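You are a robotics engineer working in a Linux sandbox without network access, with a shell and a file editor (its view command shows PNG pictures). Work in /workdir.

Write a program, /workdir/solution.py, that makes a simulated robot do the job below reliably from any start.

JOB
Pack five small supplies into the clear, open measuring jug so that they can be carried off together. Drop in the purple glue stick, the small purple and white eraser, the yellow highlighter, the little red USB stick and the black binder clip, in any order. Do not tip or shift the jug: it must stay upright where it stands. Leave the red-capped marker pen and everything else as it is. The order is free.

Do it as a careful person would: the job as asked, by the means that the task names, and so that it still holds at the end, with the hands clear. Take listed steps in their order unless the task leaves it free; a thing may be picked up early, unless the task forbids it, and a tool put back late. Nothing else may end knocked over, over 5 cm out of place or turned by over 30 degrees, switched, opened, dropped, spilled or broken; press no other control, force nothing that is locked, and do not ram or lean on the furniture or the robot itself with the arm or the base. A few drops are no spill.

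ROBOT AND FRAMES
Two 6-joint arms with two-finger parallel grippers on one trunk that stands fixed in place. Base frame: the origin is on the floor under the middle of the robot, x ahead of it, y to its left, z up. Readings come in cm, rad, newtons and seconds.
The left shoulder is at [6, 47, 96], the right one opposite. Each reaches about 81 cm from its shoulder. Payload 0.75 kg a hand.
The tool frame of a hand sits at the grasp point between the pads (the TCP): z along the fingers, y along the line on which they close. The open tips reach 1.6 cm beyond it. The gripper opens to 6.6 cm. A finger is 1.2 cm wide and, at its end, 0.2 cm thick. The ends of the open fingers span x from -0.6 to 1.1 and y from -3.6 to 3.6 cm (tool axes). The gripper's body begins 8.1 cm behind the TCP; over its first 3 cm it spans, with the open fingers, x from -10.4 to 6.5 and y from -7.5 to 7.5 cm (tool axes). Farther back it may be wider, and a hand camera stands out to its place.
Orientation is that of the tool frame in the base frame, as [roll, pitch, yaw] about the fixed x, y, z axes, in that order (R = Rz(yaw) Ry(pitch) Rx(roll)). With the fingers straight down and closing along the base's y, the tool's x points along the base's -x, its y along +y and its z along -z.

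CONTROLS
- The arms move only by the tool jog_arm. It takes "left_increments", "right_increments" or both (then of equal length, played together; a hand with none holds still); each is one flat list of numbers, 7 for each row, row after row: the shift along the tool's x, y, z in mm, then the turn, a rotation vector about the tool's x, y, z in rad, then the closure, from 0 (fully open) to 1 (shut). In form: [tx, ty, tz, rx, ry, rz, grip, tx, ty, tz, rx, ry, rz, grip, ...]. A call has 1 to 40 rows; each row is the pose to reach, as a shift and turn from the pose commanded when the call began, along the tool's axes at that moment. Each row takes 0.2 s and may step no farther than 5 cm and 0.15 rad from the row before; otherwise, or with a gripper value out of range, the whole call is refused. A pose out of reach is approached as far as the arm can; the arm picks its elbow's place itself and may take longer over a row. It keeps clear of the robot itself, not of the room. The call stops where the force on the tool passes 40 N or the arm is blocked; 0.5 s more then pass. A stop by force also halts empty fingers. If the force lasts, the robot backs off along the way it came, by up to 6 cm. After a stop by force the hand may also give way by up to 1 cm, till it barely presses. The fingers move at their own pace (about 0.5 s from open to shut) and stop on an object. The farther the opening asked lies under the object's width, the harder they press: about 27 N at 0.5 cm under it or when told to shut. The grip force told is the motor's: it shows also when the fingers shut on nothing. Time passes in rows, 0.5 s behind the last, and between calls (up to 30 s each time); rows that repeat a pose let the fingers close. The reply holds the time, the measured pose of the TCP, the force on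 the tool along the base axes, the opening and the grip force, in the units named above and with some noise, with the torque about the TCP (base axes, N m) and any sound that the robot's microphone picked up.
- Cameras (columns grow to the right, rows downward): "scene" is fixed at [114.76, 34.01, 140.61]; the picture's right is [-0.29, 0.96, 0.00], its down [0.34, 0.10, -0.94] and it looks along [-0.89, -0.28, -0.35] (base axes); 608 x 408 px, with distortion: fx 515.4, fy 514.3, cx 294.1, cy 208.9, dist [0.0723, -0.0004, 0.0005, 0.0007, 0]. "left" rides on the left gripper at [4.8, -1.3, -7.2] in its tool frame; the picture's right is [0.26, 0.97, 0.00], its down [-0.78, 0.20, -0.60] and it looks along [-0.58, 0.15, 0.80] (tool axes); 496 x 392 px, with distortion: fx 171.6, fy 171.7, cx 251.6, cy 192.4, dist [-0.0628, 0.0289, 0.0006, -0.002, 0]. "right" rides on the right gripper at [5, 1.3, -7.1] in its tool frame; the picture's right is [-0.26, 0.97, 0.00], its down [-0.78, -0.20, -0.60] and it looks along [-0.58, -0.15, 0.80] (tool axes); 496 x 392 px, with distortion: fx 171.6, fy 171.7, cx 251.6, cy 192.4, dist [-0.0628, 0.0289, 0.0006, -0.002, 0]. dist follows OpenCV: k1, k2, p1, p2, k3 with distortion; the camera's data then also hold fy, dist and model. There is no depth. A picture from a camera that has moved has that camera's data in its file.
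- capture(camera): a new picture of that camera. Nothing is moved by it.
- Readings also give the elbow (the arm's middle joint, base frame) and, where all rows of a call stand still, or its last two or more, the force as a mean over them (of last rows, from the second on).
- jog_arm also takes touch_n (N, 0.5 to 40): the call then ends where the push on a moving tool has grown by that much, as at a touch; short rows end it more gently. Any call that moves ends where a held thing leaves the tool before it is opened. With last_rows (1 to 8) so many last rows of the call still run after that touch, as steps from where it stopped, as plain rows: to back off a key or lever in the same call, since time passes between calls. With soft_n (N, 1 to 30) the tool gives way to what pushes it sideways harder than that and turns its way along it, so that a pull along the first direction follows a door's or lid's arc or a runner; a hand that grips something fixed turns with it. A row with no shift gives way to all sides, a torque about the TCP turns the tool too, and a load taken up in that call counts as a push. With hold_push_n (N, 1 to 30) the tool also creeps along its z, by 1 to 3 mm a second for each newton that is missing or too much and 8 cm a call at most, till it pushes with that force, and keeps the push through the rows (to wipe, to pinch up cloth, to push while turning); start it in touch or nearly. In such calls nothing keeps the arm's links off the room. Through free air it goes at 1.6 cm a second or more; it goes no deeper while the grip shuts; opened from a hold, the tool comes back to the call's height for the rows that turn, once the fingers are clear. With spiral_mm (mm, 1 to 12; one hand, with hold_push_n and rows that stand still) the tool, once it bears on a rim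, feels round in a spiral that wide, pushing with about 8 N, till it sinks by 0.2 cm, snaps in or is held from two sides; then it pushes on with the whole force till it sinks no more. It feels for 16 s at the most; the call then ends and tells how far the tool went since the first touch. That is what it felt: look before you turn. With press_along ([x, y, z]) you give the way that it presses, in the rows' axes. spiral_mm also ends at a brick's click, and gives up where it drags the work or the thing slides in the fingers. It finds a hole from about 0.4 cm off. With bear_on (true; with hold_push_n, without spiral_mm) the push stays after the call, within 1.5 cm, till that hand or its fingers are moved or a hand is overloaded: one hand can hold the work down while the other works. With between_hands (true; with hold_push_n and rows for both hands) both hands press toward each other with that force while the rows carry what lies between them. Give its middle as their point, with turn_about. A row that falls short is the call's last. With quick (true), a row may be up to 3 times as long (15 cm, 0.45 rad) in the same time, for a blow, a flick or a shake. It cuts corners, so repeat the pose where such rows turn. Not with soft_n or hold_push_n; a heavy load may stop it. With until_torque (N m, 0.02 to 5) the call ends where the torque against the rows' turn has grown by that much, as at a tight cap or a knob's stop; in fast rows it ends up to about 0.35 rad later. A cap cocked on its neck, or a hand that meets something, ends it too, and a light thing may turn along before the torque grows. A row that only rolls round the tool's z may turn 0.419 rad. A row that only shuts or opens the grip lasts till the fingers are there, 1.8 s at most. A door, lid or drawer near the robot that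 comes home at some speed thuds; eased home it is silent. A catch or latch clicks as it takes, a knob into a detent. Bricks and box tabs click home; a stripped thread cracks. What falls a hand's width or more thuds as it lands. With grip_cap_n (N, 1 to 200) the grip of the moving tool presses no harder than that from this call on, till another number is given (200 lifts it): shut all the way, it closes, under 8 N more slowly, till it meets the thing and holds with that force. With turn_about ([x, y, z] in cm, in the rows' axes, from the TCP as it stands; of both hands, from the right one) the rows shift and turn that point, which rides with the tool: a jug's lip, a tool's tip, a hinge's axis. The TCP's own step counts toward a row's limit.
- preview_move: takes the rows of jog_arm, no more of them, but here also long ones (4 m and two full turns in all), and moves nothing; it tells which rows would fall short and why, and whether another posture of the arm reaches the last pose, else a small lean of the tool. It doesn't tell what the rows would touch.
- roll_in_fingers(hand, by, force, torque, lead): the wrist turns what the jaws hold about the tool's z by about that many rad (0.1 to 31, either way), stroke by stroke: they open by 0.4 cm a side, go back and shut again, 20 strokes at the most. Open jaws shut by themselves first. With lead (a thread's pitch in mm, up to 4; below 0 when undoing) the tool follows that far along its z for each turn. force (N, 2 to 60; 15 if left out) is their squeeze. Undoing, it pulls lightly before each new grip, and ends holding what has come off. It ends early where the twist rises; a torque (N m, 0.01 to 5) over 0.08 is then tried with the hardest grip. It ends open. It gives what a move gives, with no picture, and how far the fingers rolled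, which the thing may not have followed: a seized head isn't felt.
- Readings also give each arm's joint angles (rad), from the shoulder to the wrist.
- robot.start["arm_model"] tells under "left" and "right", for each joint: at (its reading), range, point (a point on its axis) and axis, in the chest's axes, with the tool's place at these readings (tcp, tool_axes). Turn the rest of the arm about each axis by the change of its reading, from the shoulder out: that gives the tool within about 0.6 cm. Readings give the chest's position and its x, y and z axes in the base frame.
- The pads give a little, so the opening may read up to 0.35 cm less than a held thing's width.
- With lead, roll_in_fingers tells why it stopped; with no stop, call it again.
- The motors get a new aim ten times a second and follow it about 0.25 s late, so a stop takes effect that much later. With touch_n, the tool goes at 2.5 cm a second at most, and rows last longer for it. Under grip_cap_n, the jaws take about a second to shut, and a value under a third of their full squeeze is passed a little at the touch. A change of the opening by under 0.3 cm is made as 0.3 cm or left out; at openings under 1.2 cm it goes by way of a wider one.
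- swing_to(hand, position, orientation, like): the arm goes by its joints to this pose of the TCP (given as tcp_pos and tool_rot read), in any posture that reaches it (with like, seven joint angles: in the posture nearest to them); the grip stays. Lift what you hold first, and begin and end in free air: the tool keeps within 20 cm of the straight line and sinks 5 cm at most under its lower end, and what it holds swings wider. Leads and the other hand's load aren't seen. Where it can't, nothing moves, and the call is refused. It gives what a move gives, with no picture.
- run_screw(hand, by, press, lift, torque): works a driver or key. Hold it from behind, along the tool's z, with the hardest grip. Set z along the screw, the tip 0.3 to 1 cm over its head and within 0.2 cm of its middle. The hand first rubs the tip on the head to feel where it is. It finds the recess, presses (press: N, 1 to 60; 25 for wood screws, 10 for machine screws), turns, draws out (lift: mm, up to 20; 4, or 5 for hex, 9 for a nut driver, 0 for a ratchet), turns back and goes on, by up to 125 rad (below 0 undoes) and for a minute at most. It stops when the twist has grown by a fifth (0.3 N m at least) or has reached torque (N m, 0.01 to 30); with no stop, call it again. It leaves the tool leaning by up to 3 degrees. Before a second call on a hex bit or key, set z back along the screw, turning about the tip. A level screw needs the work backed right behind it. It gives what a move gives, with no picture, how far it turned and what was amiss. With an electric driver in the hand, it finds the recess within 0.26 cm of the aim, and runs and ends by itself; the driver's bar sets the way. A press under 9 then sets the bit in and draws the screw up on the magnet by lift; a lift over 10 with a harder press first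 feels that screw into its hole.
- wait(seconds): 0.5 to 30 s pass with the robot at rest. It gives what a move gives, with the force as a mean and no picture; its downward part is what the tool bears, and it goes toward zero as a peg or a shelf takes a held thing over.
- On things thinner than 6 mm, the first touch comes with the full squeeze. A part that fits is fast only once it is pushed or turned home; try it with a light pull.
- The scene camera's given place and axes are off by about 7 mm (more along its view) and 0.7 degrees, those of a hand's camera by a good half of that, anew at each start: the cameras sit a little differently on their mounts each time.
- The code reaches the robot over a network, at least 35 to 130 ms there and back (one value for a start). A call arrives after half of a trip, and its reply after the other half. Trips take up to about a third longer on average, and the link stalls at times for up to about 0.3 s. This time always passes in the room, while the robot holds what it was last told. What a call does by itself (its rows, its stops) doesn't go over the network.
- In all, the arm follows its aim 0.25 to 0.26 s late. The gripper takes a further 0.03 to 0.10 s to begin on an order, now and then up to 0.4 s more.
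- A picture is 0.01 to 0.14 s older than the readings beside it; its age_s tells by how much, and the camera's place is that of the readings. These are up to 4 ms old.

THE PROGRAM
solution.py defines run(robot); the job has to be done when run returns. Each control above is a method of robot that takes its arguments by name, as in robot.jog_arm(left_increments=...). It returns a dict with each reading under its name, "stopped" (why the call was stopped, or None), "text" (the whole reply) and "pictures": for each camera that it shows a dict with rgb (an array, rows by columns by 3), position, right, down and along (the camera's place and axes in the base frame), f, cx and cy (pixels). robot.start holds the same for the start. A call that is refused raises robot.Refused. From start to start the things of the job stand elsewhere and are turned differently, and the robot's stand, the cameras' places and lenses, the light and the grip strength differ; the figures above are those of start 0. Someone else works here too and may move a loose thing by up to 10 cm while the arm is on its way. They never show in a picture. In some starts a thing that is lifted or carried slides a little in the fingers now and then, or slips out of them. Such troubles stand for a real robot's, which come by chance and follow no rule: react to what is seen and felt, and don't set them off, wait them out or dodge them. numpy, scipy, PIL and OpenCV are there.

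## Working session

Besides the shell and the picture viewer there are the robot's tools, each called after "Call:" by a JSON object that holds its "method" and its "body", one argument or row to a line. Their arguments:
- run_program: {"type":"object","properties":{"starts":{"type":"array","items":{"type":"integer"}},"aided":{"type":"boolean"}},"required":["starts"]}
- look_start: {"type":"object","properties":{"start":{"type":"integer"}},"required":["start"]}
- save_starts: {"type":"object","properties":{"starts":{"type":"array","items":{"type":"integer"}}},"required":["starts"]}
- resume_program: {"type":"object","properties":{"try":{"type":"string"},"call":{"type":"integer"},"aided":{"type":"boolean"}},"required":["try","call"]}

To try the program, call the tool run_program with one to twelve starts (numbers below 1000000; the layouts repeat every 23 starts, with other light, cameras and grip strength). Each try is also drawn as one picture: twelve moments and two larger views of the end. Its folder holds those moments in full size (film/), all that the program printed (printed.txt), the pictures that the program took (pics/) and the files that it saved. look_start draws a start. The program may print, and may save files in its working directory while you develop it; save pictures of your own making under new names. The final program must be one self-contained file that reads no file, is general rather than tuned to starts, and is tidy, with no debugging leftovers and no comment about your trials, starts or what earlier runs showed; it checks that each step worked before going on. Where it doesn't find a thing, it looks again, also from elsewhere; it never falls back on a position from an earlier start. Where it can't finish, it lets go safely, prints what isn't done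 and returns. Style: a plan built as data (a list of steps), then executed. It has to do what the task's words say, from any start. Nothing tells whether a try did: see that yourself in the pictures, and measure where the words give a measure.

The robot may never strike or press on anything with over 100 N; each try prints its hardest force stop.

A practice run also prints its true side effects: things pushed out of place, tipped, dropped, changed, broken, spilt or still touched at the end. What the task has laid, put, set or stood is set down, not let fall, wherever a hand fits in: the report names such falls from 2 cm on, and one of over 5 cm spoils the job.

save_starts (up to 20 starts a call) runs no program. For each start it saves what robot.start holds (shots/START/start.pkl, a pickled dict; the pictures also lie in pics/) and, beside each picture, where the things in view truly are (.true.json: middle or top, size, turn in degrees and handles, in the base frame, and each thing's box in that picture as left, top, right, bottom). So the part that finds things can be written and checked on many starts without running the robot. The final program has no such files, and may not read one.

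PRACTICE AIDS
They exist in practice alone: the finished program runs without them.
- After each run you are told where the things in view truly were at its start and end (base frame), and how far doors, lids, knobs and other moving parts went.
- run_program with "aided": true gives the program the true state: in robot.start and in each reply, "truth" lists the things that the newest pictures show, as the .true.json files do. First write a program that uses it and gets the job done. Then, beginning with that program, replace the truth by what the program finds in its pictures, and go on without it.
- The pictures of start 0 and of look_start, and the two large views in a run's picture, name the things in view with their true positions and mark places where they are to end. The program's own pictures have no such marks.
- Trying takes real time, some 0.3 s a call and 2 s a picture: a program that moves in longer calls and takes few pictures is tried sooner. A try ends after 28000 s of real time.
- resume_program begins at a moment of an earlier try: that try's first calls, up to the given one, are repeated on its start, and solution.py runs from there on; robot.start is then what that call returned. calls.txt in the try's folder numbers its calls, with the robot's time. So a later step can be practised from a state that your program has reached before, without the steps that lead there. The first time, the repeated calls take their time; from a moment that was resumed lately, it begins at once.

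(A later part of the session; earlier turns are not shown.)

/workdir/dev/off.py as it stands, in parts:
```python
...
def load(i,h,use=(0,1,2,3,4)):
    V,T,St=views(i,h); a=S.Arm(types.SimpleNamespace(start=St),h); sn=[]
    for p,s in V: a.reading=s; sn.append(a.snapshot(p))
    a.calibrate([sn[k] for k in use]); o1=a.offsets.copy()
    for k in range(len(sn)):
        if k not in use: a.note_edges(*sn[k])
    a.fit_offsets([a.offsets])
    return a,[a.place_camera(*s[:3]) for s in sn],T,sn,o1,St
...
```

```bash
cd /workdir/dev && cat closeups.py sheet.py fpics.py; cat > jugs_extra.json <<'EOF'
{"0":[37.0,2.2,82],"1":[41.0,-0.2,-72],"2":[39.2,3.9,176],"3":[45.3,-5.4,3],"4":[42.1,-1.4,-4],"5":[41.0,3.1,164],"6":[45.5,6.8,-126],"7":[41.0,-7.9,2],"8":[39.6,1.6,-118],"9":[41.7,-1.1,-167],"10":[36.7,-9.4,-3]}
EOF
python sheet.py '040*'; python closeups.py '040*'
```

```text
import sys,glob,json,cv2,numpy as np,pickle,os
# jug places by layout, from the saved starts' truth
def jug(n):
    for s in glob.glob('/workdir/shots/*'):
        if int(os.path.basename(s))%23==n%23:
            for f in glob.glob(s+'/pics/*.true.json'):
                d=json.load(open(f)); d=d if isinstance(d,list) else d.get('things',d)
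                for t in d:
                    if 'jug' in json.dumps(t)[:60]: return np.array(t['middle'],float)
J={11:(51.6,-3.6,-178),12:(43.4,2,-102),13:(42.1,3.1,3),14:(39,3.5,-90),15:(41.8,3.3,-72),16:(29.6,1.4,88),17:(38.3,4.9,121),18:(38.5,-1.4,-11),19:(37.2,-5.9,-82),20:(33.6,.6,97),21:(50.4,-2.9,171),22:(42,0,-114)}
if os.path.exists('jugs_extra.json'): J.update({int(k):v for k,v in json.load(open('jugs_extra.json')).items()})
rows=[]
for r in sorted(glob.glob('/workdir/runs/'+sys.argv[1])):
    n=int(r.split('start')[-1]); x,y,a=J[n%23]; a=np.radians(a); c=np.array([x-1.4*np.cos(a),y-1.4*np.sin(a),90])
    fs=sorted(glob.glob(r+'/pics/*.json'))[-13:]
    tiles=[]
    for side in ('left','right'):
        best=[]
        for f in fs:
            if side not in f: continue
            d=json.load(open(f)); p=c-np.array(d['position']); l=np.array([d['right'],d['down'],d['along']])@p
            u=l[:2]/l[2]*d['f']+[d['cx'],d['cy']]
            if l[2]>0 and 60<u[0]<436 and 50<u[1]<260: best.append((np.hypot(p[0],p[1])+0.02*abs(u[1]-150),f,u,7.5*d['f']/l[2]))
        best.sort(key=lambda b:b[0])
        for b in (best[:2]+[None]*2)[:2]:
            if b is None: tiles.append(np.zeros((240,240,3),np.uint8)); continue
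            _,f,u,h=b; im=cv2.imread(f.replace('.json','.png')); s=120/h
            t=cv2.warpAffine(im,np.array([[s,0,120-s*u[0]],[0,s,120-s*u[1]]]),(240,240),flags=cv2.INTER_CUBIC)
            t=np.clip(t*(220/np.percentile(t,90)),0,255).astype(np.uint8); tiles.append(t)
    row=np.hstack(tiles); cv2.putText(row,str(n),(3,20),0,0.7,(255,0,0),2); rows.append(row)
rows+=[rows[0]*0]*(len(rows)%2)
cv2.imwrite('/workdir/pics/y.png',np.vstack([np.hstack(rows[i:i+2]) for i in range(0,len(rows),2)]))
import sys,glob,cv2,numpy as np
ims=[]
for r in sorted(glob.glob('/workdir/runs/'+sys.argv[1])):
    f=cv2.imread(sorted(glob.glob(r+'/film/*'))[-1]); cv2.putText(f,r.split('_')[-1],(5,25),0,0.9,(0,255,255),2); ims.append(f)
ims+=[ims[0]*0]*(-len(ims)%3)
cv2.imwrite('/workdir/pics/z.png',np.vstack([np.hstack(ims[i:i+3]) for i in range(0,len(ims),3)]))
import sys,glob,cv2,numpy as np
r=glob.glob('/workdir/runs/'+sys.argv[1])[0]; a,b=int(sys.argv[2]),int(sys.argv[3]); ims=[]
for f in sorted(glob.glob(r+'/pics/*.png')):
    n=f.split('/')[-1]
    if a<=int(n[:3])<=b:
        im=cv2.resize(cv2.imread(f),(496,392)); cv2.putText(im,n[:-4],(4,380),0,.8,(0,255,255),2); ims.append(im)
k=4 if len(ims)>9 else 3
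ims+=[ims[0]*0]*(-len(ims)%k)
cv2.imwrite('/workdir/pics/y.png',np.vstack([np.hstack(ims[i:i+k]) for i in range(0,len(ims),k)]))
```

View /workdir/pics/y.png

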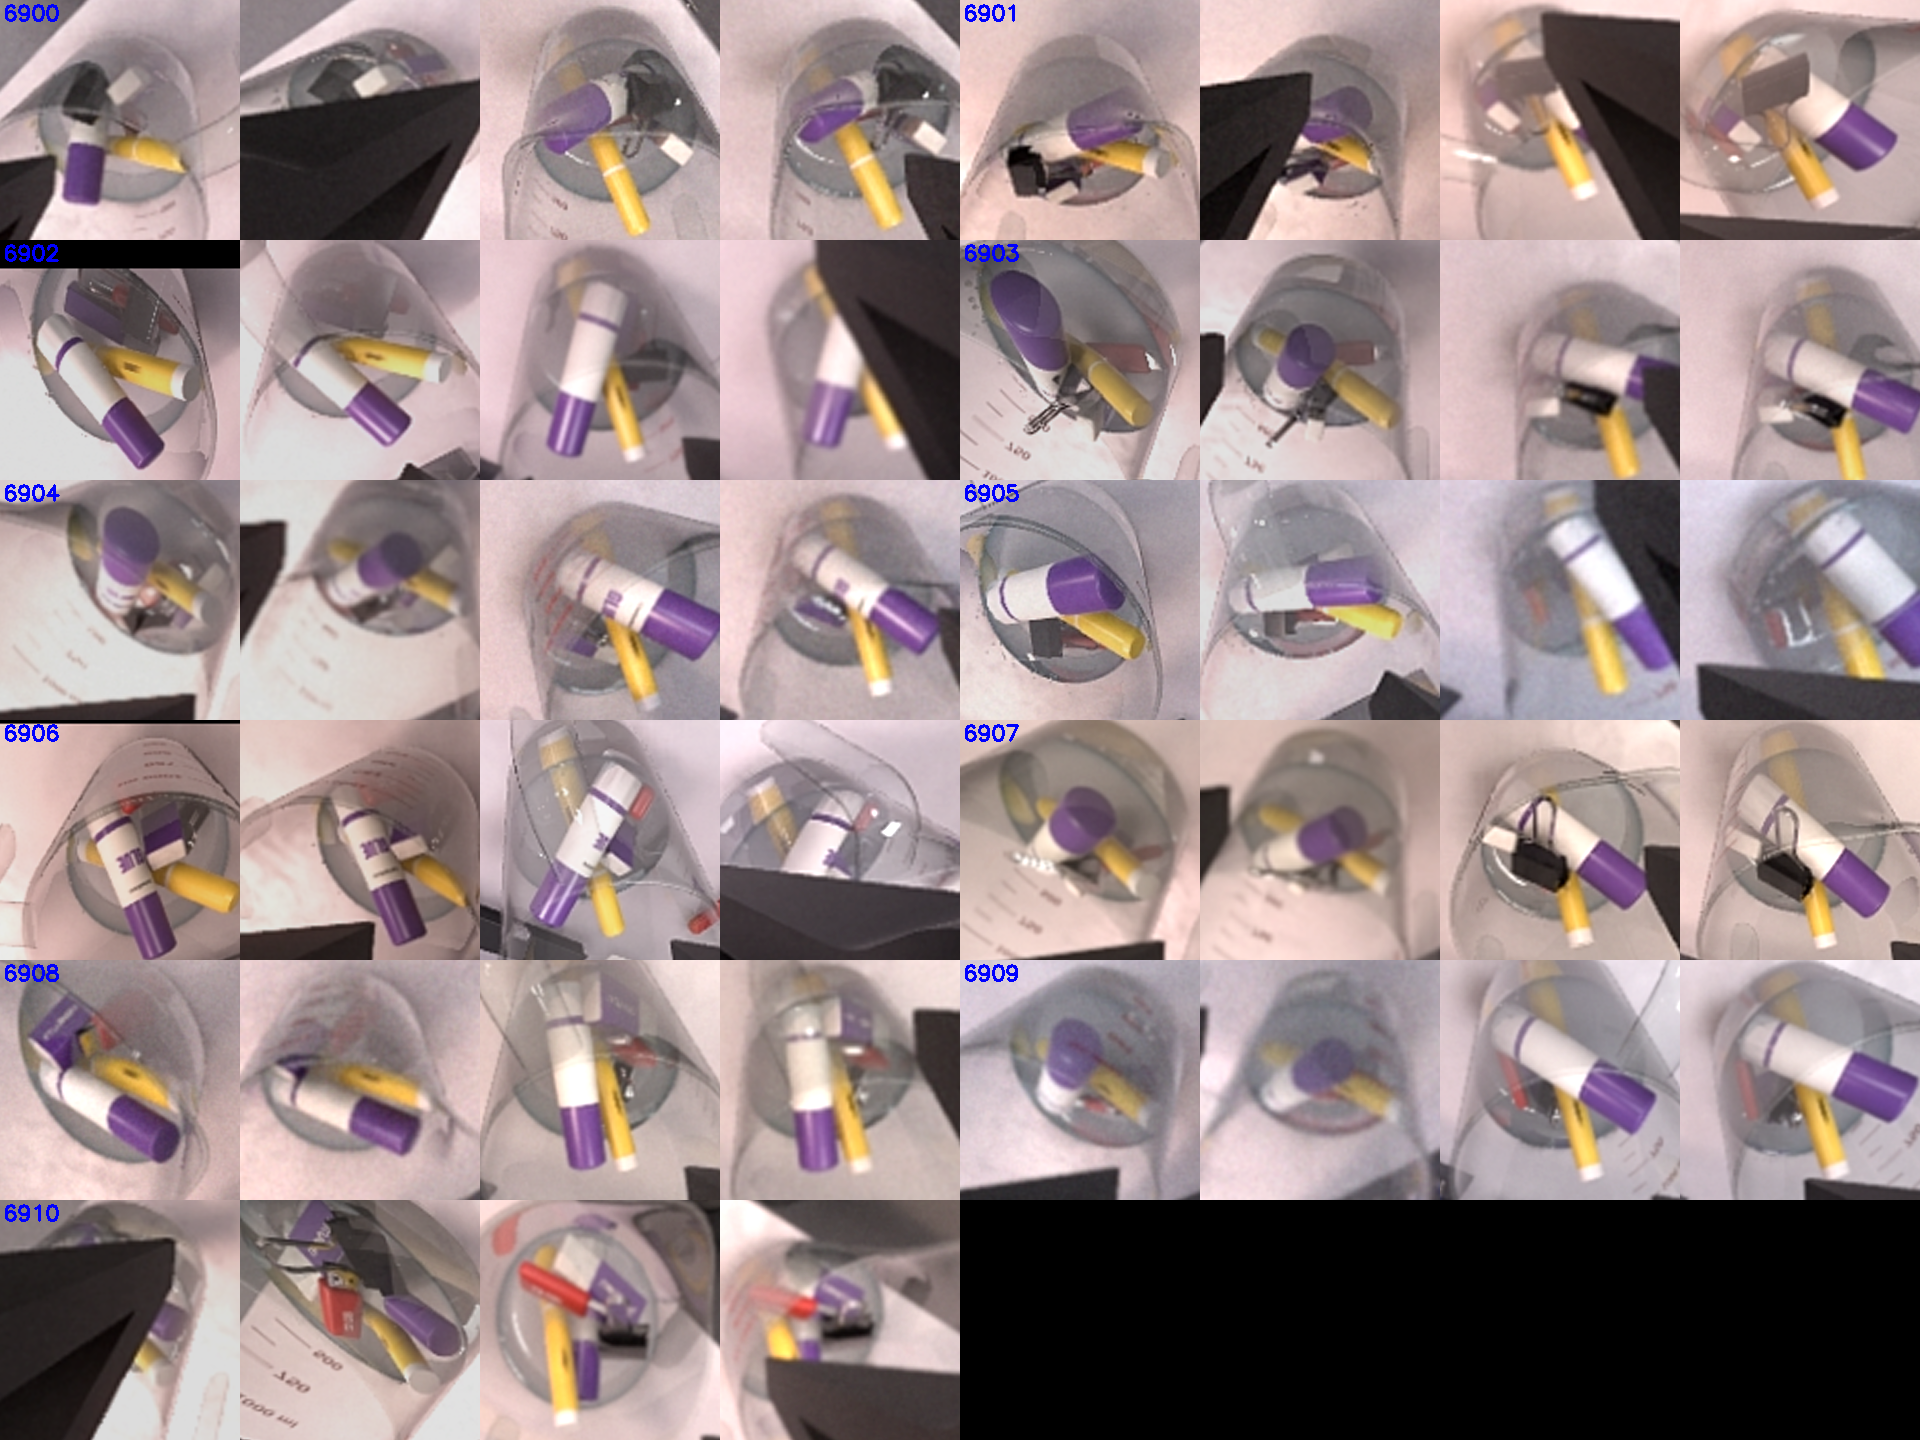

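View /workdir/pics/z.png

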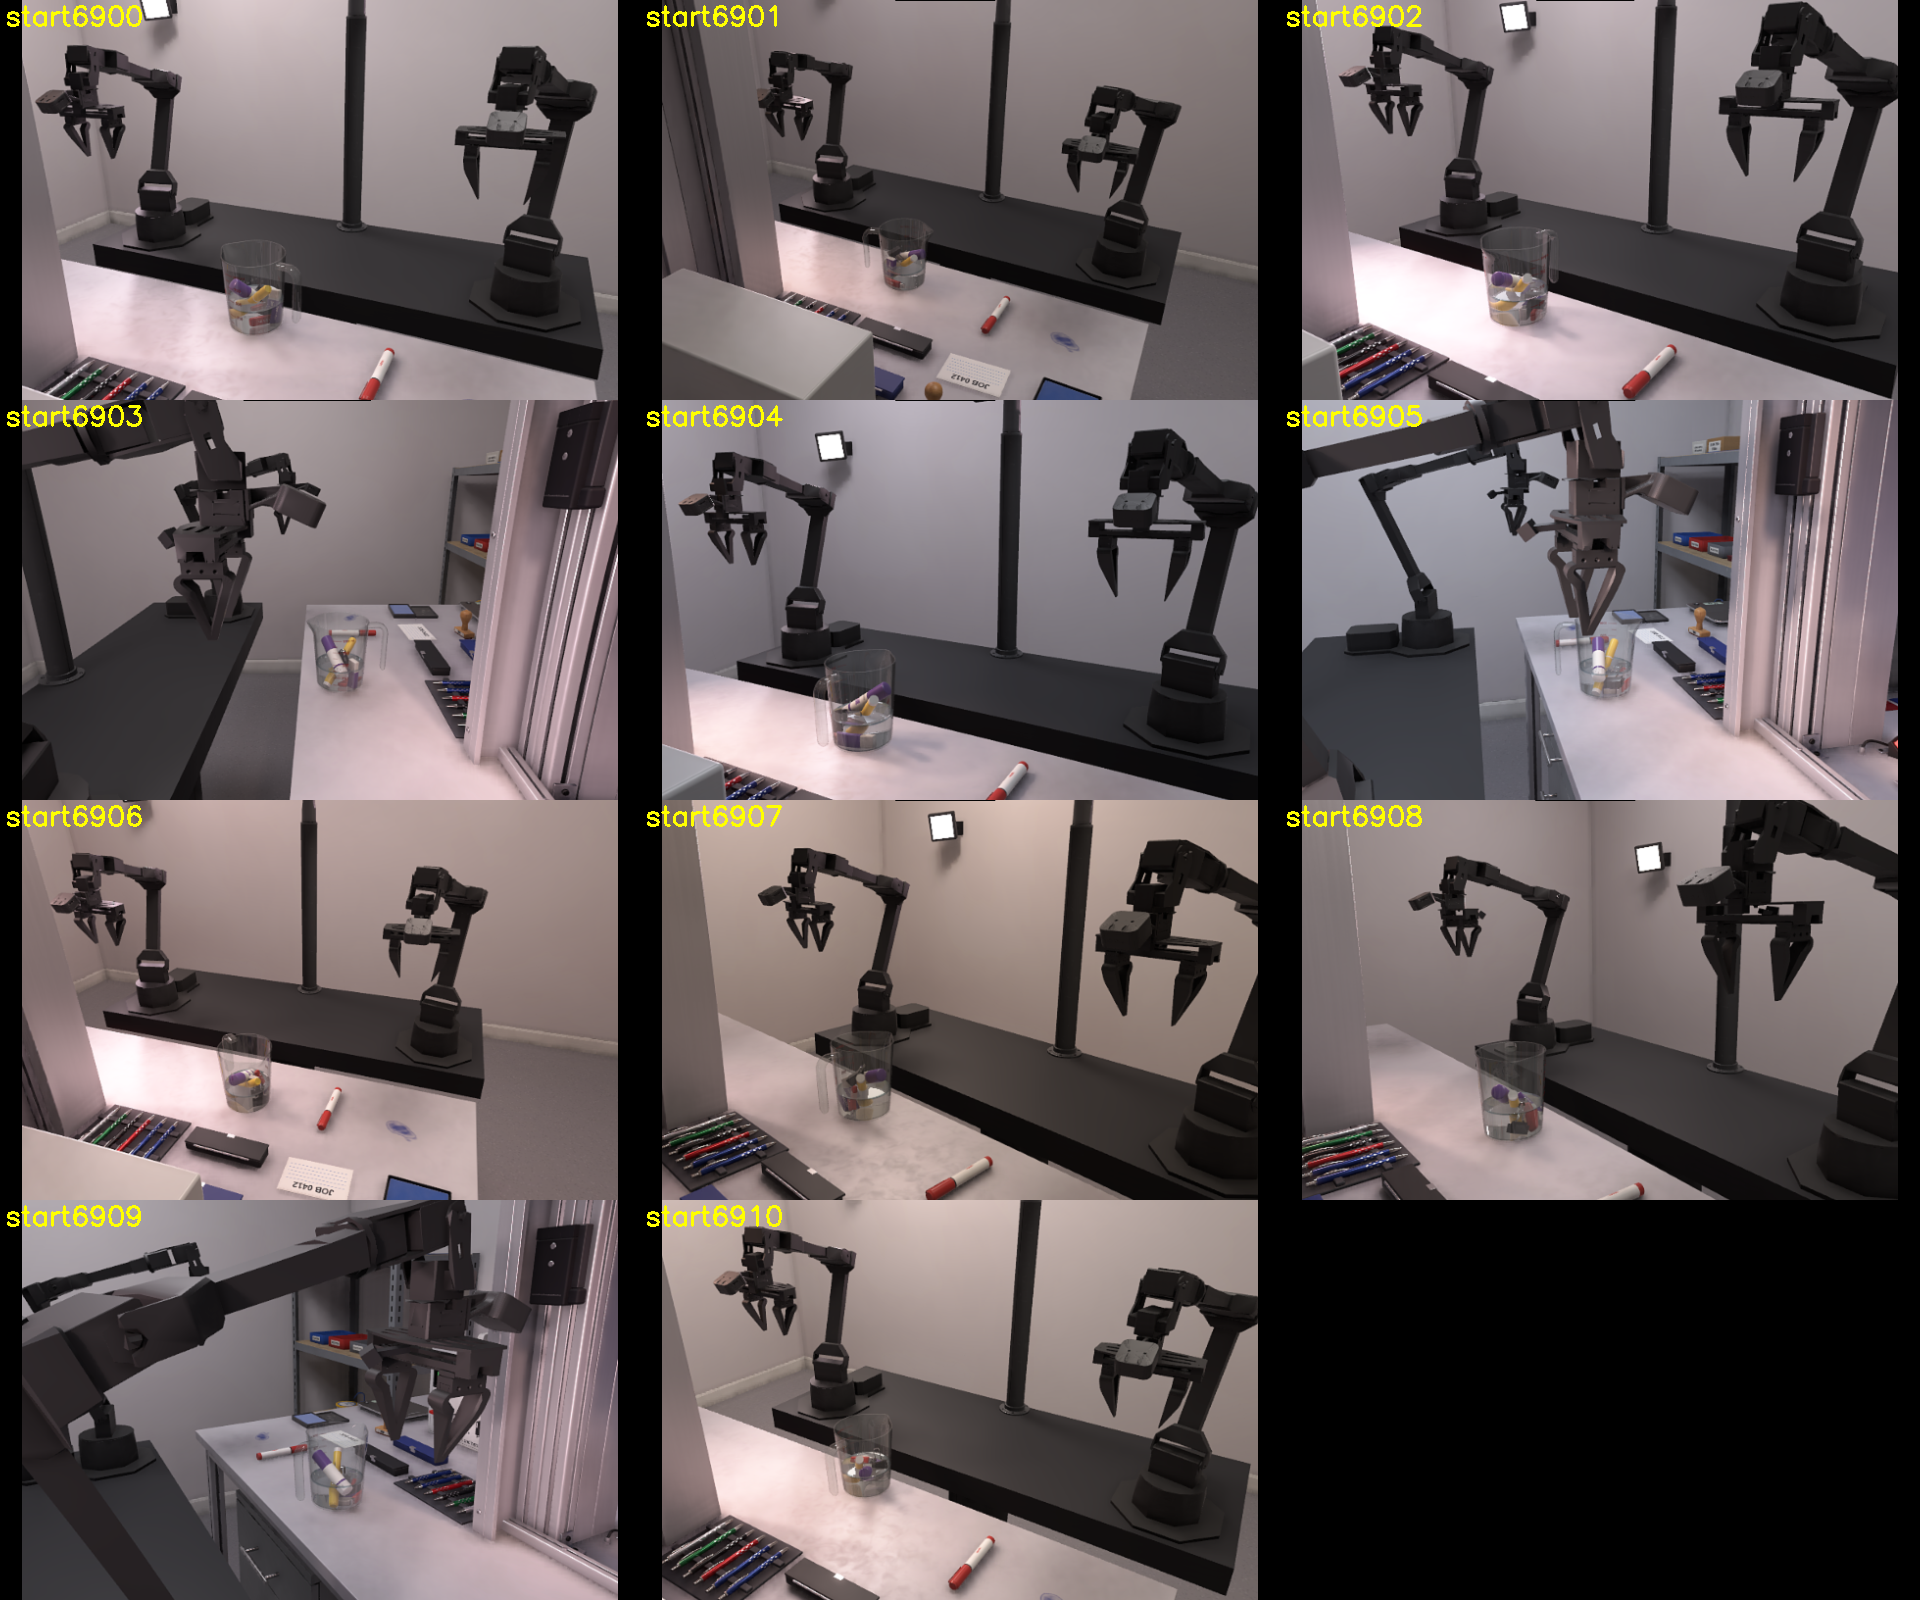

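Call:
{"method": "run_program", "body": {
  "starts": [6911,6912,6913,6914,6915,6916,6917,6918,6919,6920,6921,6922]
}}

```text
start 6911: the program ran to its end; ended at 271 s after 180 calls; force stops 0; side effects: none; picture: runs/041_start6911/film.png
truly, at the start (base frame, cm): glue stick middle [59.0, 19.9, 89.8], turned 39.0 degrees; measuring jug middle [51.6, -3.6, 92.2], turned -178.0 degrees; eraser middle [45.5, 7.4, 85.6], turned 173.0 degrees; highlighter middle [57.0, -17.4, 85.8], turned 114.0 degrees; usb stick middle [39.8, -14.7, 85.4], turned 118.0 degrees; binder clip middle [49.7, -34.9, 85.8], turned -141.0 degrees; marker pen middle [49.0, 22.0, 85.9], turned 0.0 degrees
truly, at the end (base frame, cm): glue stick middle [51.6, -4.9, 91.3], turned 16.0 degrees; measuring jug middle [51.8, -3.7, 92.2], turned -178.0 degrees; highlighter middle [53.2, -3.3, 90.0], turned -133.0 degrees; usb stick middle [56.0, -4.2, 89.3], turned 32.0 degrees; binder clip middle [53.8, -0.8, 87.9], turned -139.0 degrees; marker pen middle [49.0, 22.0, 85.9], turned 0.0 degrees
truly, parts that move: pen case lid turns from 0 (shut) to 100 (open) degrees: -0 at the start, -0 to -0 on the way, -0 at the end; pen case lid turns from 0 (shut) to 100 (open) degrees: -0 at the start, -0 to -0 on the way, -0 at the end; pen case lid turns from 0 (shut) to 100 (open) degrees: -0 at the start, -0 to -0 on the way, -0 at the end; pen button slides from 0 (shut) to 5 (open) mm: -0 at the start, -0 to -0 on the way, -0 at the end; emergency stop slides from 0 (shut) to 8 (open) mm: 0 at the start, 0 to 0 on the way, 0 at the end; main switch turns from 0 (shut) to 90 (open) degrees: 90 at the start, 90 to 90 on the way, 90 at the end; top drawer unit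 drawer slides from 0 (shut) to 455 (open) mm: 0 at the start, 0 to 0 on the way, 0 at the end
All five supplies are in the jug.

start 6912: the program ran to its end; ended at 294 s after 191 calls; force stops 0; side effects: none; picture: runs/041_start6912/film.png
truly, at the start (base frame, cm): glue stick middle [60.1, 8.9, 89.8], turned -151.0 degrees; measuring jug middle [43.4, 2.0, 92.2], turned -102.0 degrees; eraser middle [42.0, 24.2, 85.6], turned -134.0 degrees; highlighter middle [55.1, -16.6, 85.8], turned -4.0 degrees; usb stick middle [38.7, -17.2, 85.4], turned 78.0 degrees; binder clip middle [44.3, -16.2, 85.8], turned 152.0 degrees; marker pen middle [49.0, 32.0, 85.9], turned 0.0 degrees
truly, at the end (base frame, cm): glue stick middle [44.1, 2.5, 91.6], turned 173.0 degrees; measuring jug middle [43.4, 2.0, 92.2], turned -102.0 degrees; eraser middle [41.6, 6.6, 88.5], turned 28.0 degrees; highlighter middle [43.7, 3.8, 89.9], turned -127.0 degrees; binder clip middle [40.8, 4.2, 89.0], turned -138.0 degrees; marker pen middle [49.0, 32.0, 85.9], turned 0.0 degrees
truly, parts that move: pen case lid turns from 0 (shut) to 100 (open) degrees: -0 at the start, -0 to -0 on the way, -0 at the end; pen case lid turns from 0 (shut) to 100 (open) degrees: -0 at the start, -0 to -0 on the way, -0 at the end; pen case lid turns from 0 (shut) to 100 (open) degrees: -0 at the start, -0 to -0 on the way, -0 at the end; emergency stop slides from 0 (shut) to 8 (open) mm: 0 at the start, 0 to 0 on the way, 0 at the end
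grip: the fingers did not get the USB stick
All five supplies are in the jug.

start 6913: the program ran to its end; ended at 276 s after 178 calls; force stops 0; side effects: none; picture: runs/041_start6913/film.png
truly, at the start (base frame, cm): glue stick middle [59.2, 10.1, 89.8], turned -47.0 degrees; measuring jug middle [42.1, 3.1, 92.2], turned 3.0 degrees; eraser middle [43.8, 18.5, 85.6], turned 76.0 degrees; highlighter middle [60.3, -25.5, 85.8], turned 8.0 degrees; usb stick middle [52.7, -10.6, 85.4], turned 147.0 degrees; binder clip middle [41.8, -34.3, 85.8], turned 10.0 degrees; marker pen middle [49.0, 32.0, 85.9], turned 0.0 degrees
truly, at the end (base frame, cm): glue stick middle [39.0, 1.0, 90.0], turned -10.0 degrees; measuring jug middle [42.0, 3.1, 92.2], turned 3.0 degrees; highlighter middle [41.4, 2.7, 90.0], turned -122.0 degrees; marker pen middle [49.0, 32.0, 85.9], turned 0.0 degrees
truly, parts that move: pen case lid turns from 0 (shut) to 100 (open) degrees: -0 at the start, -0 to -0 on the way, -0 at the end; pen button slides from 0 (shut) to 5 (open) mm: -0 at the start, -0 to -0 on the way, -0 at the end; pen case lid turns from 0 (shut) to 100 (open) degrees: -0 at the start, -0 to -0 on the way, -0 at the end; pen case lid turns from 0 (shut) to 100 (open) degrees: -0 at the start, -0 to -0 on the way, -0 at the end; main switch turns from 0 (shut) to 90 (open) degrees: 90 at the start, 90 to 90 on the way, 90 at the end
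All five supplies are in the jug.

start 6914: the program ran to its end; ended at 385 s after 261 calls; force stops 0; side effects: none; picture: runs/041_start6914/film.png
truly, at the start (base frame, cm): glue stick middle [47.9, 19.6, 89.8], turned -117.0 degrees; measuring jug middle [39.0, 3.5, 92.2], turned -90.0 degrees; eraser middle [38.6, 16.8, 85.6], turned 82.0 degrees; highlighter middle [35.8, -19.0, 85.8], turned 14.0 degrees; usb stick middle [39.0, -9.1, 85.4], turned -147.0 degrees; binder clip middle [32.3, -32.5, 85.8], turned -178.0 degrees; marker pen middle [39.0, 32.0, 85.9], turned 0.0 degrees; ink pad middle [61.0, 53.0, 85.8], turned -90.0 degrees; index card middle [58.0, 35.0, 85.1], turned -86.0 degrees
truly, at the end (base frame, cm): glue stick middle [39.5, 3.7, 91.5], turned -133.0 degrees; measuring jug middle [39.0, 3.5, 92.2], turned -90.0 degrees; highlighter middle [39.4, 5.2, 89.9], turned -107.0 degrees; marker pen middle [39.0, 32.0, 85.9], turned 0.0 degrees; index card middle [58.0, 35.0, 85.1], turned -86.0 degrees; ink pad middle [61.0, 53.0, 85.8], turned -90.0 degrees
truly, parts that move: pen case lid turns from 0 (shut) to 100 (open) degrees: -0 at the start, -0 to -0 on the way, -0 at the end; pen case lid turns from 0 (shut) to 100 (open) degrees: -0 at the start, -0 to -0 on the way, -0 at the end; pen case lid turns from 0 (shut) to 100 (open) degrees: -0 at the start, -0 to -0 on the way, -0 at the end; pen button slides from 0 (shut) to 5 (open) mm: -0 at the start, -0 to -0 on the way, -0 at the end; emergency stop slides from 0 (shut) to 8 (open) mm: 0 at the start, 0 to 0 on the way, 0 at the end; main switch turns from 0 (shut) to 90 (open) degrees: 90 at the start, 90 to 90 on the way, 90 at the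 end
hover: the hand has no room at the USB stick
carry: stopped in row 5 (right hand): the held thing left the tool; the commanded pose is now the measured one
choose_grasp: no hand can get at the binder clip
All five supplies are in the jug.

start 6915: the program ran to its end; ended at 408 s after 254 calls; force stops 0; side effects: none; picture: runs/041_start6915/film.png
truly, at the start (base frame, cm): glue stick middle [40.3, 19.7, 89.8], turned 102.0 degrees; measuring jug middle [41.8, 3.3, 92.2], turned -72.0 degrees; eraser middle [32.8, 27.3, 85.6], turned 38.0 degrees; highlighter middle [54.6, -5.6, 85.8], turned 96.0 degrees; usb stick middle [35.5, -12.5, 85.4], turned 16.0 degrees; binder clip middle [46.4, -28.8, 85.8], turned 65.0 degrees; marker pen middle [44.0, 32.0, 85.9], turned 0.0 degrees
truly, at the end (base frame, cm): glue stick middle [41.3, 7.3, 90.4], turned 87.0 degrees; measuring jug middle [41.8, 3.3, 92.2], turned -72.0 degrees; highlighter middle [42.0, 4.5, 91.0], turned -131.0 degrees; binder clip middle [44.6, 4.3, 87.9], turned -96.0 degrees; marker pen middle [44.0, 32.0, 85.9], turned 0.0 degrees
truly, parts that move: pen case lid turns from 0 (shut) to 100 (open) degrees: -0 at the start, -0 to -0 on the way, -0 at the end; pen case lid turns from 0 (shut) to 100 (open) degrees: -0 at the start, -0 to -0 on the way, -0 at the end; pen case lid turns from 0 (shut) to 100 (open) degrees: -0 at the start, -0 to -0 on the way, -0 at the end; emergency stop slides from 0 (shut) to 8 (open) mm: 0 at the start, 0 to 0 on the way, 0 at the end; pen button slides from 0 (shut) to 5 (open) mm: -0 at the start, -0 to -0 on the way, -0 at the end; main switch turns from 0 (shut) to 90 (open) degrees: 90 at the start, 90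 to 90 on the way, 90 at the end
choose_grasp: no hand can get at the highlighter
choose_grasp: no hand can get at the highlighter
hover: the hand has no room at the highlighter
choose_grasp: no hand can get at the highlighter
hover: the hand has no room at the highlighter
All five supplies are in the jug.

start 6916: the program ran to its end; ended at 300 s after 204 calls; force stops 0; side effects: none; picture: runs/041_start6916/film.png
truly, at the start (base frame, cm): glue stick middle [49.6, 11.7, 89.8], turned -70.0 degrees; measuring jug middle [29.6, 1.4, 92.2], turned 88.0 degrees; eraser middle [39.4, 17.8, 85.6], turned 64.0 degrees; highlighter middle [46.6, -24.4, 85.8], turned -71.0 degrees; usb stick middle [43.1, -13.3, 85.4], turned -81.0 degrees; binder clip middle [28.3, -36.8, 85.8], turned -22.0 degrees; marker pen middle [39.0, 27.0, 85.9], turned 0.0 degrees; ink pad middle [61.0, 48.0, 85.8], turned -90.0 degrees; blank ballpoint pen middle [59.9, -17.5, 86.2], turned -90.0 degrees
truly, at the end (base frame, cm): glue stick middle [30.0, -1.9, 91.6], turned -109.0 degrees; measuring jug middle [29.6, 1.4, 92.2], turned 88.0 degrees; eraser middle [27.9, 2.0, 88.5], turned 12.0 degrees; highlighter middle [29.8, 0.1, 90.0], turned 67.0 degrees; usb stick middle [27.3, -0.4, 90.9], turned -163.0 degrees; binder clip middle [28.2, -2.1, 92.6], turned -35.0 degrees; marker pen middle [39.0, 27.0, 85.9], turned 0.0 degrees; ink pad middle [61.0, 48.0, 85.8], turned -90.0 degrees; index card middle [58.0, 30.0, 85.1], turned -86.0 degrees
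truly, parts that move: pen case lid turns from 0 (shut) to 100 (open) degrees: -0 at the start, -0 to -0 on the way, -0 at the end; pen case lid turns from 0 (shut) to 100 (open) degrees: -0 at the start, -0 to -0 on the way, -0 at the end; pen button slides from 0 (shut) to 5 (open) mm: -0 at the start, -0 to -0 on the way, -0 at the end; pen case lid turns from 0 (shut) to 100 (open) degrees: -0 at the start, -0 to -0 on the way, -0 at the end; main switch turns from 0 (shut) to 90 (open) degrees: 90 at the start, 90 to 90 on the way, 90 at the end
close_in: the highlighter does not show well where it was
carry: stopped in row 5 (right hand): the held thing left the tool; the commanded pose is now the measured one
All five supplies are in the jug.

start 6917: the program ran to its end; ended at 296 s after 197 calls; force stops 0; side effects: none; picture: runs/041_start6917/film.png
truly, at the start (base frame, cm): glue stick middle [55.1, 29.4, 89.8], turned -61.0 degrees; measuring jug middle [38.3, 5.0, 92.2], turned 121.0 degrees; eraser middle [33.4, 23.7, 85.6], turned -93.0 degrees; highlighter middle [48.5, -12.5, 85.8], turned -29.0 degrees; usb stick middle [38.1, -20.3, 85.4], turned -41.0 degrees; binder clip middle [47.6, -25.4, 85.8], turned -74.0 degrees
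truly, at the end (base frame, cm): glue stick middle [38.2, 1.7, 91.1], turned -90.0 degrees; measuring jug middle [38.2, 4.9, 92.2], turned 121.0 degrees; eraser middle [36.5, 6.0, 88.6], turned 36.0 degrees; highlighter middle [39.8, 3.2, 90.1], turned -138.0 degrees; marker pen middle [44.0, 32.0, 85.9], turned 0.0 degrees
truly, parts that move: pen case lid turns from 0 (shut) to 100 (open) degrees: -0 at the start, -0 to -0 on the way, -0 at the end; pen case lid turns from 0 (shut) to 100 (open) degrees: -0 at the start, -0 to -0 on the way, -0 at the end; pen case lid turns from 0 (shut) to 100 (open) degrees: -0 at the start, -0 to -0 on the way, -0 at the end; pen button slides from 0 (shut) to 5 (open) mm: -0 at the start, -0 to -0 on the way, -0 at the end; main switch turns from 0 (shut) to 90 (open) degrees: 90 at the start, 90 to 90 on the way, 90 at the end
grip: the fingers did not get the USB stick
All five supplies are in the jug.

start 6918: the program ran to its end; ended at 283 s after 195 calls; force stops 0; side effects: none; picture: runs/041_start6918/film.png
truly, at the start (base frame, cm): glue stick middle [56.2, 12.4, 89.8], turned 58.0 degrees; measuring jug middle [38.5, -1.4, 92.2], turned -11.0 degrees; eraser middle [42.0, 17.2, 85.6], turned -124.0 degrees; highlighter middle [50.0, -30.7, 85.8], turned -16.0 degrees; usb stick middle [40.9, -17.2, 85.4], turned -33.0 degrees; binder clip middle [31.8, -32.8, 85.8], turned 0.0 degrees; marker pen middle [44.0, 27.0, 85.9], turned 0.0 degrees
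truly, at the end (base frame, cm): glue stick middle [36.6, -0.3, 89.0], turned -50.0 degrees; measuring jug middle [38.5, -1.4, 92.2], turned -11.0 degrees; eraser middle [34.5, -2.2, 89.3], turned -60.0 degrees; highlighter middle [38.0, -1.7, 90.1], turned -136.0 degrees; usb stick middle [35.4, -0.2, 90.3], turned -66.0 degrees; binder clip middle [36.4, 0.9, 91.1], turned -145.0 degrees; marker pen middle [44.0, 27.0, 85.9], turned 0.0 degrees
truly, parts that move: pen case lid turns from 0 (shut) to 100 (open) degrees: -0 at the start, -0 to -0 on the way, -0 at the end; pen case lid turns from 0 (shut) to 100 (open) degrees: -0 at the start, -0 to -0 on the way, -0 at the end; pen case lid turns from 0 (shut) to 100 (open) degrees: -0 at the start, -0 to -0 on the way, -0 at the end; pen button slides from 0 (shut) to 5 (open) mm: -0 at the start, -0 to -0 on the way, -0 at the end; main switch turns from 0 (shut) to 90 (open) degrees: 90 at the start, 90 to 90 on the way, 90 at the end
grip: the fingers did not get the eraser
All five supplies are in the jug.

start 6919: the program ran to its end; ended at 261 s after 177 calls; force stops 0; side effects: none; picture: runs/041_start6919/film.png
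truly, at the start (base frame, cm): glue stick middle [35.6, 6.4, 89.8], turned -125.0 degrees; measuring jug middle [37.2, -5.9, 92.2], turned -82.0 degrees; eraser middle [42.5, 12.0, 85.6], turned 54.0 degrees; highlighter middle [49.1, -16.8, 85.8], turned -82.0 degrees; usb stick middle [33.0, -29.3, 85.4], turned -100.0 degrees; binder clip middle [50.4, -37.6, 85.8], turned -95.0 degrees; marker pen middle [44.0, 22.0, 85.9], turned 0.0 degrees
truly, at the end (base frame, cm): glue stick middle [35.8, -5.0, 91.6], turned -137.0 degrees; measuring jug middle [37.2, -6.0, 92.2], turned -82.0 degrees; eraser middle [38.8, -6.3, 88.5], turned 30.0 degrees; highlighter middle [36.9, -4.2, 89.9], turned 74.0 degrees; binder clip middle [39.4, -4.8, 90.0], turned 126.0 degrees; marker pen middle [44.0, 22.0, 85.9], turned 0.0 degrees
truly, parts that move: pen case lid turns from 0 (shut) to 100 (open) degrees: -0 at the start, -0 to -0 on the way, -0 at the end; pen case lid turns from 0 (shut) to 100 (open) degrees: -0 at the start, -0 to -0 on the way, -0 at the end; pen case lid turns from 0 (shut) to 100 (open) degrees: -0 at the start, -0 to -0 on the way, -0 at the end; pen button slides from 0 (shut) to 5 (open) mm: -0 at the start, -0 to -0 on the way, -0 at the end; main switch turns from 0 (shut) to 90 (open) degrees: 90 at the start, 90 to 90 on the way, 90 at the end
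All five supplies are in the jug.

start 6920: the program ran to its end; ended at 274 s after 176 calls; force stops 0; side effects: none; picture: runs/041_start6920/film.png
truly, at the start (base frame, cm): glue stick middle [47.3, 19.3, 89.8], turned -166.0 degrees; measuring jug middle [33.6, 0.7, 92.2], turned 97.0 degrees; eraser middle [30.0, 18.3, 85.6], turned 172.0 degrees; highlighter middle [40.4, -20.2, 85.8], turned -10.0 degrees; usb stick middle [30.3, -25.9, 85.4], turned 119.0 degrees; binder clip middle [37.5, -30.1, 85.8], turned 31.0 degrees; marker pen middle [39.0, 27.0, 85.9], turned 0.0 degrees; ink pad middle [61.0, 48.0, 85.8], turned -90.0 degrees; blank ballpoint pen middle [59.9, -17.4, 86.2], turned -90.0 degrees; blank ballpoint pen middle [59.9, -14.6, 86.2], turned 90.0 degrees
truly, at the end (base frame, cm): glue stick middle [32.8, -2.4, 89.6], turned -136.0 degrees; measuring jug middle [33.6, 0.6, 92.2], turned 97.0 degrees; eraser middle [31.6, 2.1, 88.5], turned -107.0 degrees; highlighter middle [35.2, -1.0, 90.2], turned -109.0 degrees; binder clip middle [32.1, 0.4, 89.0], turned 87.0 degrees; marker pen middle [39.0, 27.0, 85.9], turned 0.0 degrees; ink pad middle [61.0, 48.0, 85.8], turned -90.0 degrees; index card middle [58.0, 30.0, 85.1], turned -86.0 degrees
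truly, parts that move: pen case lid turns from 0 (shut) to 100 (open) degrees: -0 at the start, -0 to -0 on the way, -0 at the end; pen case lid turns from 0 (shut) to 100 (open) degrees: -0 at the start, -0 to -0 on the way, -0 at the end; pen case lid turns from 0 (shut) to 100 (open) degrees: -0 at the start, -0 to -0 on the way, -0 at the end; pen button slides from 0 (shut) to 5 (open) mm: -0 at the start, -0 to -0 on the way, -0 at the end; main switch turns from 0 (shut) to 90 (open) degrees: 90 at the start, 90 to 90 on the way, 90 at the end
All five supplies are in the jug.

start 6921: the program ran to its end; ended at 296 s after 189 calls; force stops 0; side effects: none; picture: runs/041_start6921/film.png
truly, at the start (base frame, cm): glue stick middle [53.2, 16.7, 89.8], turned -3.0 degrees; measuring jug middle [50.4, -2.9, 92.2], turned 171.0 degrees; eraser middle [39.5, 15.5, 85.6], turned 60.0 degrees; highlighter middle [54.6, -32.0, 85.8], turned -141.0 degrees; usb stick middle [52.9, -15.1, 85.4], turned 137.0 degrees; binder clip middle [51.1, -42.6, 85.8], turned 45.0 degrees; marker pen middle [49.0, 22.0, 85.9], turned 0.0 degrees
truly, at the end (base frame, cm): glue stick middle [50.6, -3.2, 91.7], turned -9.0 degrees; measuring jug middle [50.4, -2.9, 92.2], turned 171.0 degrees; highlighter middle [51.9, -2.9, 90.0], turned 40.0 degrees; marker pen middle [49.0, 22.0, 85.9], turned 0.0 degrees
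truly, parts that move: pen case lid turns from 0 (shut) to 100 (open) degrees: -0 at the start, -0 to -0 on the way, -0 at the end; pen case lid turns from 0 (shut) to 100 (open) degrees: -0 at the start, -0 to -0 on the way, -0 at the end; pen case lid turns from 0 (shut) to 100 (open) degrees: -0 at the start, -0 to -0 on the way, -0 at the end; emergency stop slides from 0 (shut) to 8 (open) mm: 0 at the start, 0 to 0 on the way, 0 at the end; pen button slides from 0 (shut) to 5 (open) mm: -0 at the start, -0 to -0 on the way, -0 at the end
close_in: the highlighter is not where it was
All five supplies are in the jug.

start 6922: the program ran to its end; ended at 288 s after 206 calls; force stops 0; side effects: none; picture: runs/041_start6922/film.png
truly, at the start (base frame, cm): glue stick middle [43.1, 17.8, 89.8], turned 100.0 degrees; measuring jug middle [42.0, 0.0, 92.2], turned -114.0 degrees; eraser middle [32.7, 16.9, 85.6], turned 140.0 degrees; highlighter middle [45.7, -22.1, 85.8], turned 179.0 degrees; usb stick middle [43.3, -15.8, 85.4], turned 179.0 degrees; binder clip middle [49.6, -31.1, 85.8], turned -176.0 degrees; marker pen middle [44.0, 27.0, 85.9], turned 0.0 degrees
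truly, at the end (base frame, cm): glue stick middle [43.7, 0.7, 89.2], turned 152.0 degrees; measuring jug middle [42.0, 0.0, 92.2], turned -114.0 degrees; eraser middle [40.2, -0.1, 89.1], turned 121.0 degrees; highlighter middle [42.1, 2.2, 89.8], turned 55.0 degrees; usb stick middle [43.4, 1.4, 91.4], turned -135.0 degrees; marker pen middle [44.0, 27.0, 85.9], turned 0.0 degrees
truly, parts that move: pen case lid turns from 0 (shut) to 100 (open) degrees: -0 at the start, -0 to -0 on the way, -0 at the end; pen case lid turns from 0 (shut) to 100 (open) degrees: -0 at the start, -0 to -0 on the way, -0 at the end; pen case lid turns from 0 (shut) to 100 (open) degrees: -0 at the start, -0 to -0 on the way, -0 at the end; top drawer unit drawer slides from 0 (shut) to 455 (open) mm: 0 at the start, 0 to 0 on the way, 0 at the end; main switch turns from 0 (shut) to 90 (open) degrees: 90 at the start, 90 to 90 on the way, 90 at the end
All five supplies are in the jug.
```

```bash
cd /workdir/dev && cat > lowpics.py <<'EOF'
# the close looks (camera low over the table) of final-build runs
import sys,glob,json,cv2,numpy as np
rows=[]
for a in sys.argv[1:]:
    r=glob.glob('/workdir/runs/'+a)[0]; ims=[]
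    for f in sorted(glob.glob(r+'/pics/*.json')):
        if json.load(open(f))['position'][2]<101.5:
            im=cv2.imread(f.replace('.json','.png'))[40:280,110:390]; im=im.copy(); cv2.putText(im,r[-4:]+' '+f.split('/')[-1][:-5],(2,232),0,.55,(0,255,255),2); ims.append(im)
    ims=ims[:7]; rows.append(np.hstack(ims+[ims[0]*0]*(7-len(ims))))
cv2.imwrite('/workdir/pics/x.png',np.vstack(rows))
EOF
python lowpics.py '040*6902' '040*6904' '040*6906'
```

```text
(no output)
```

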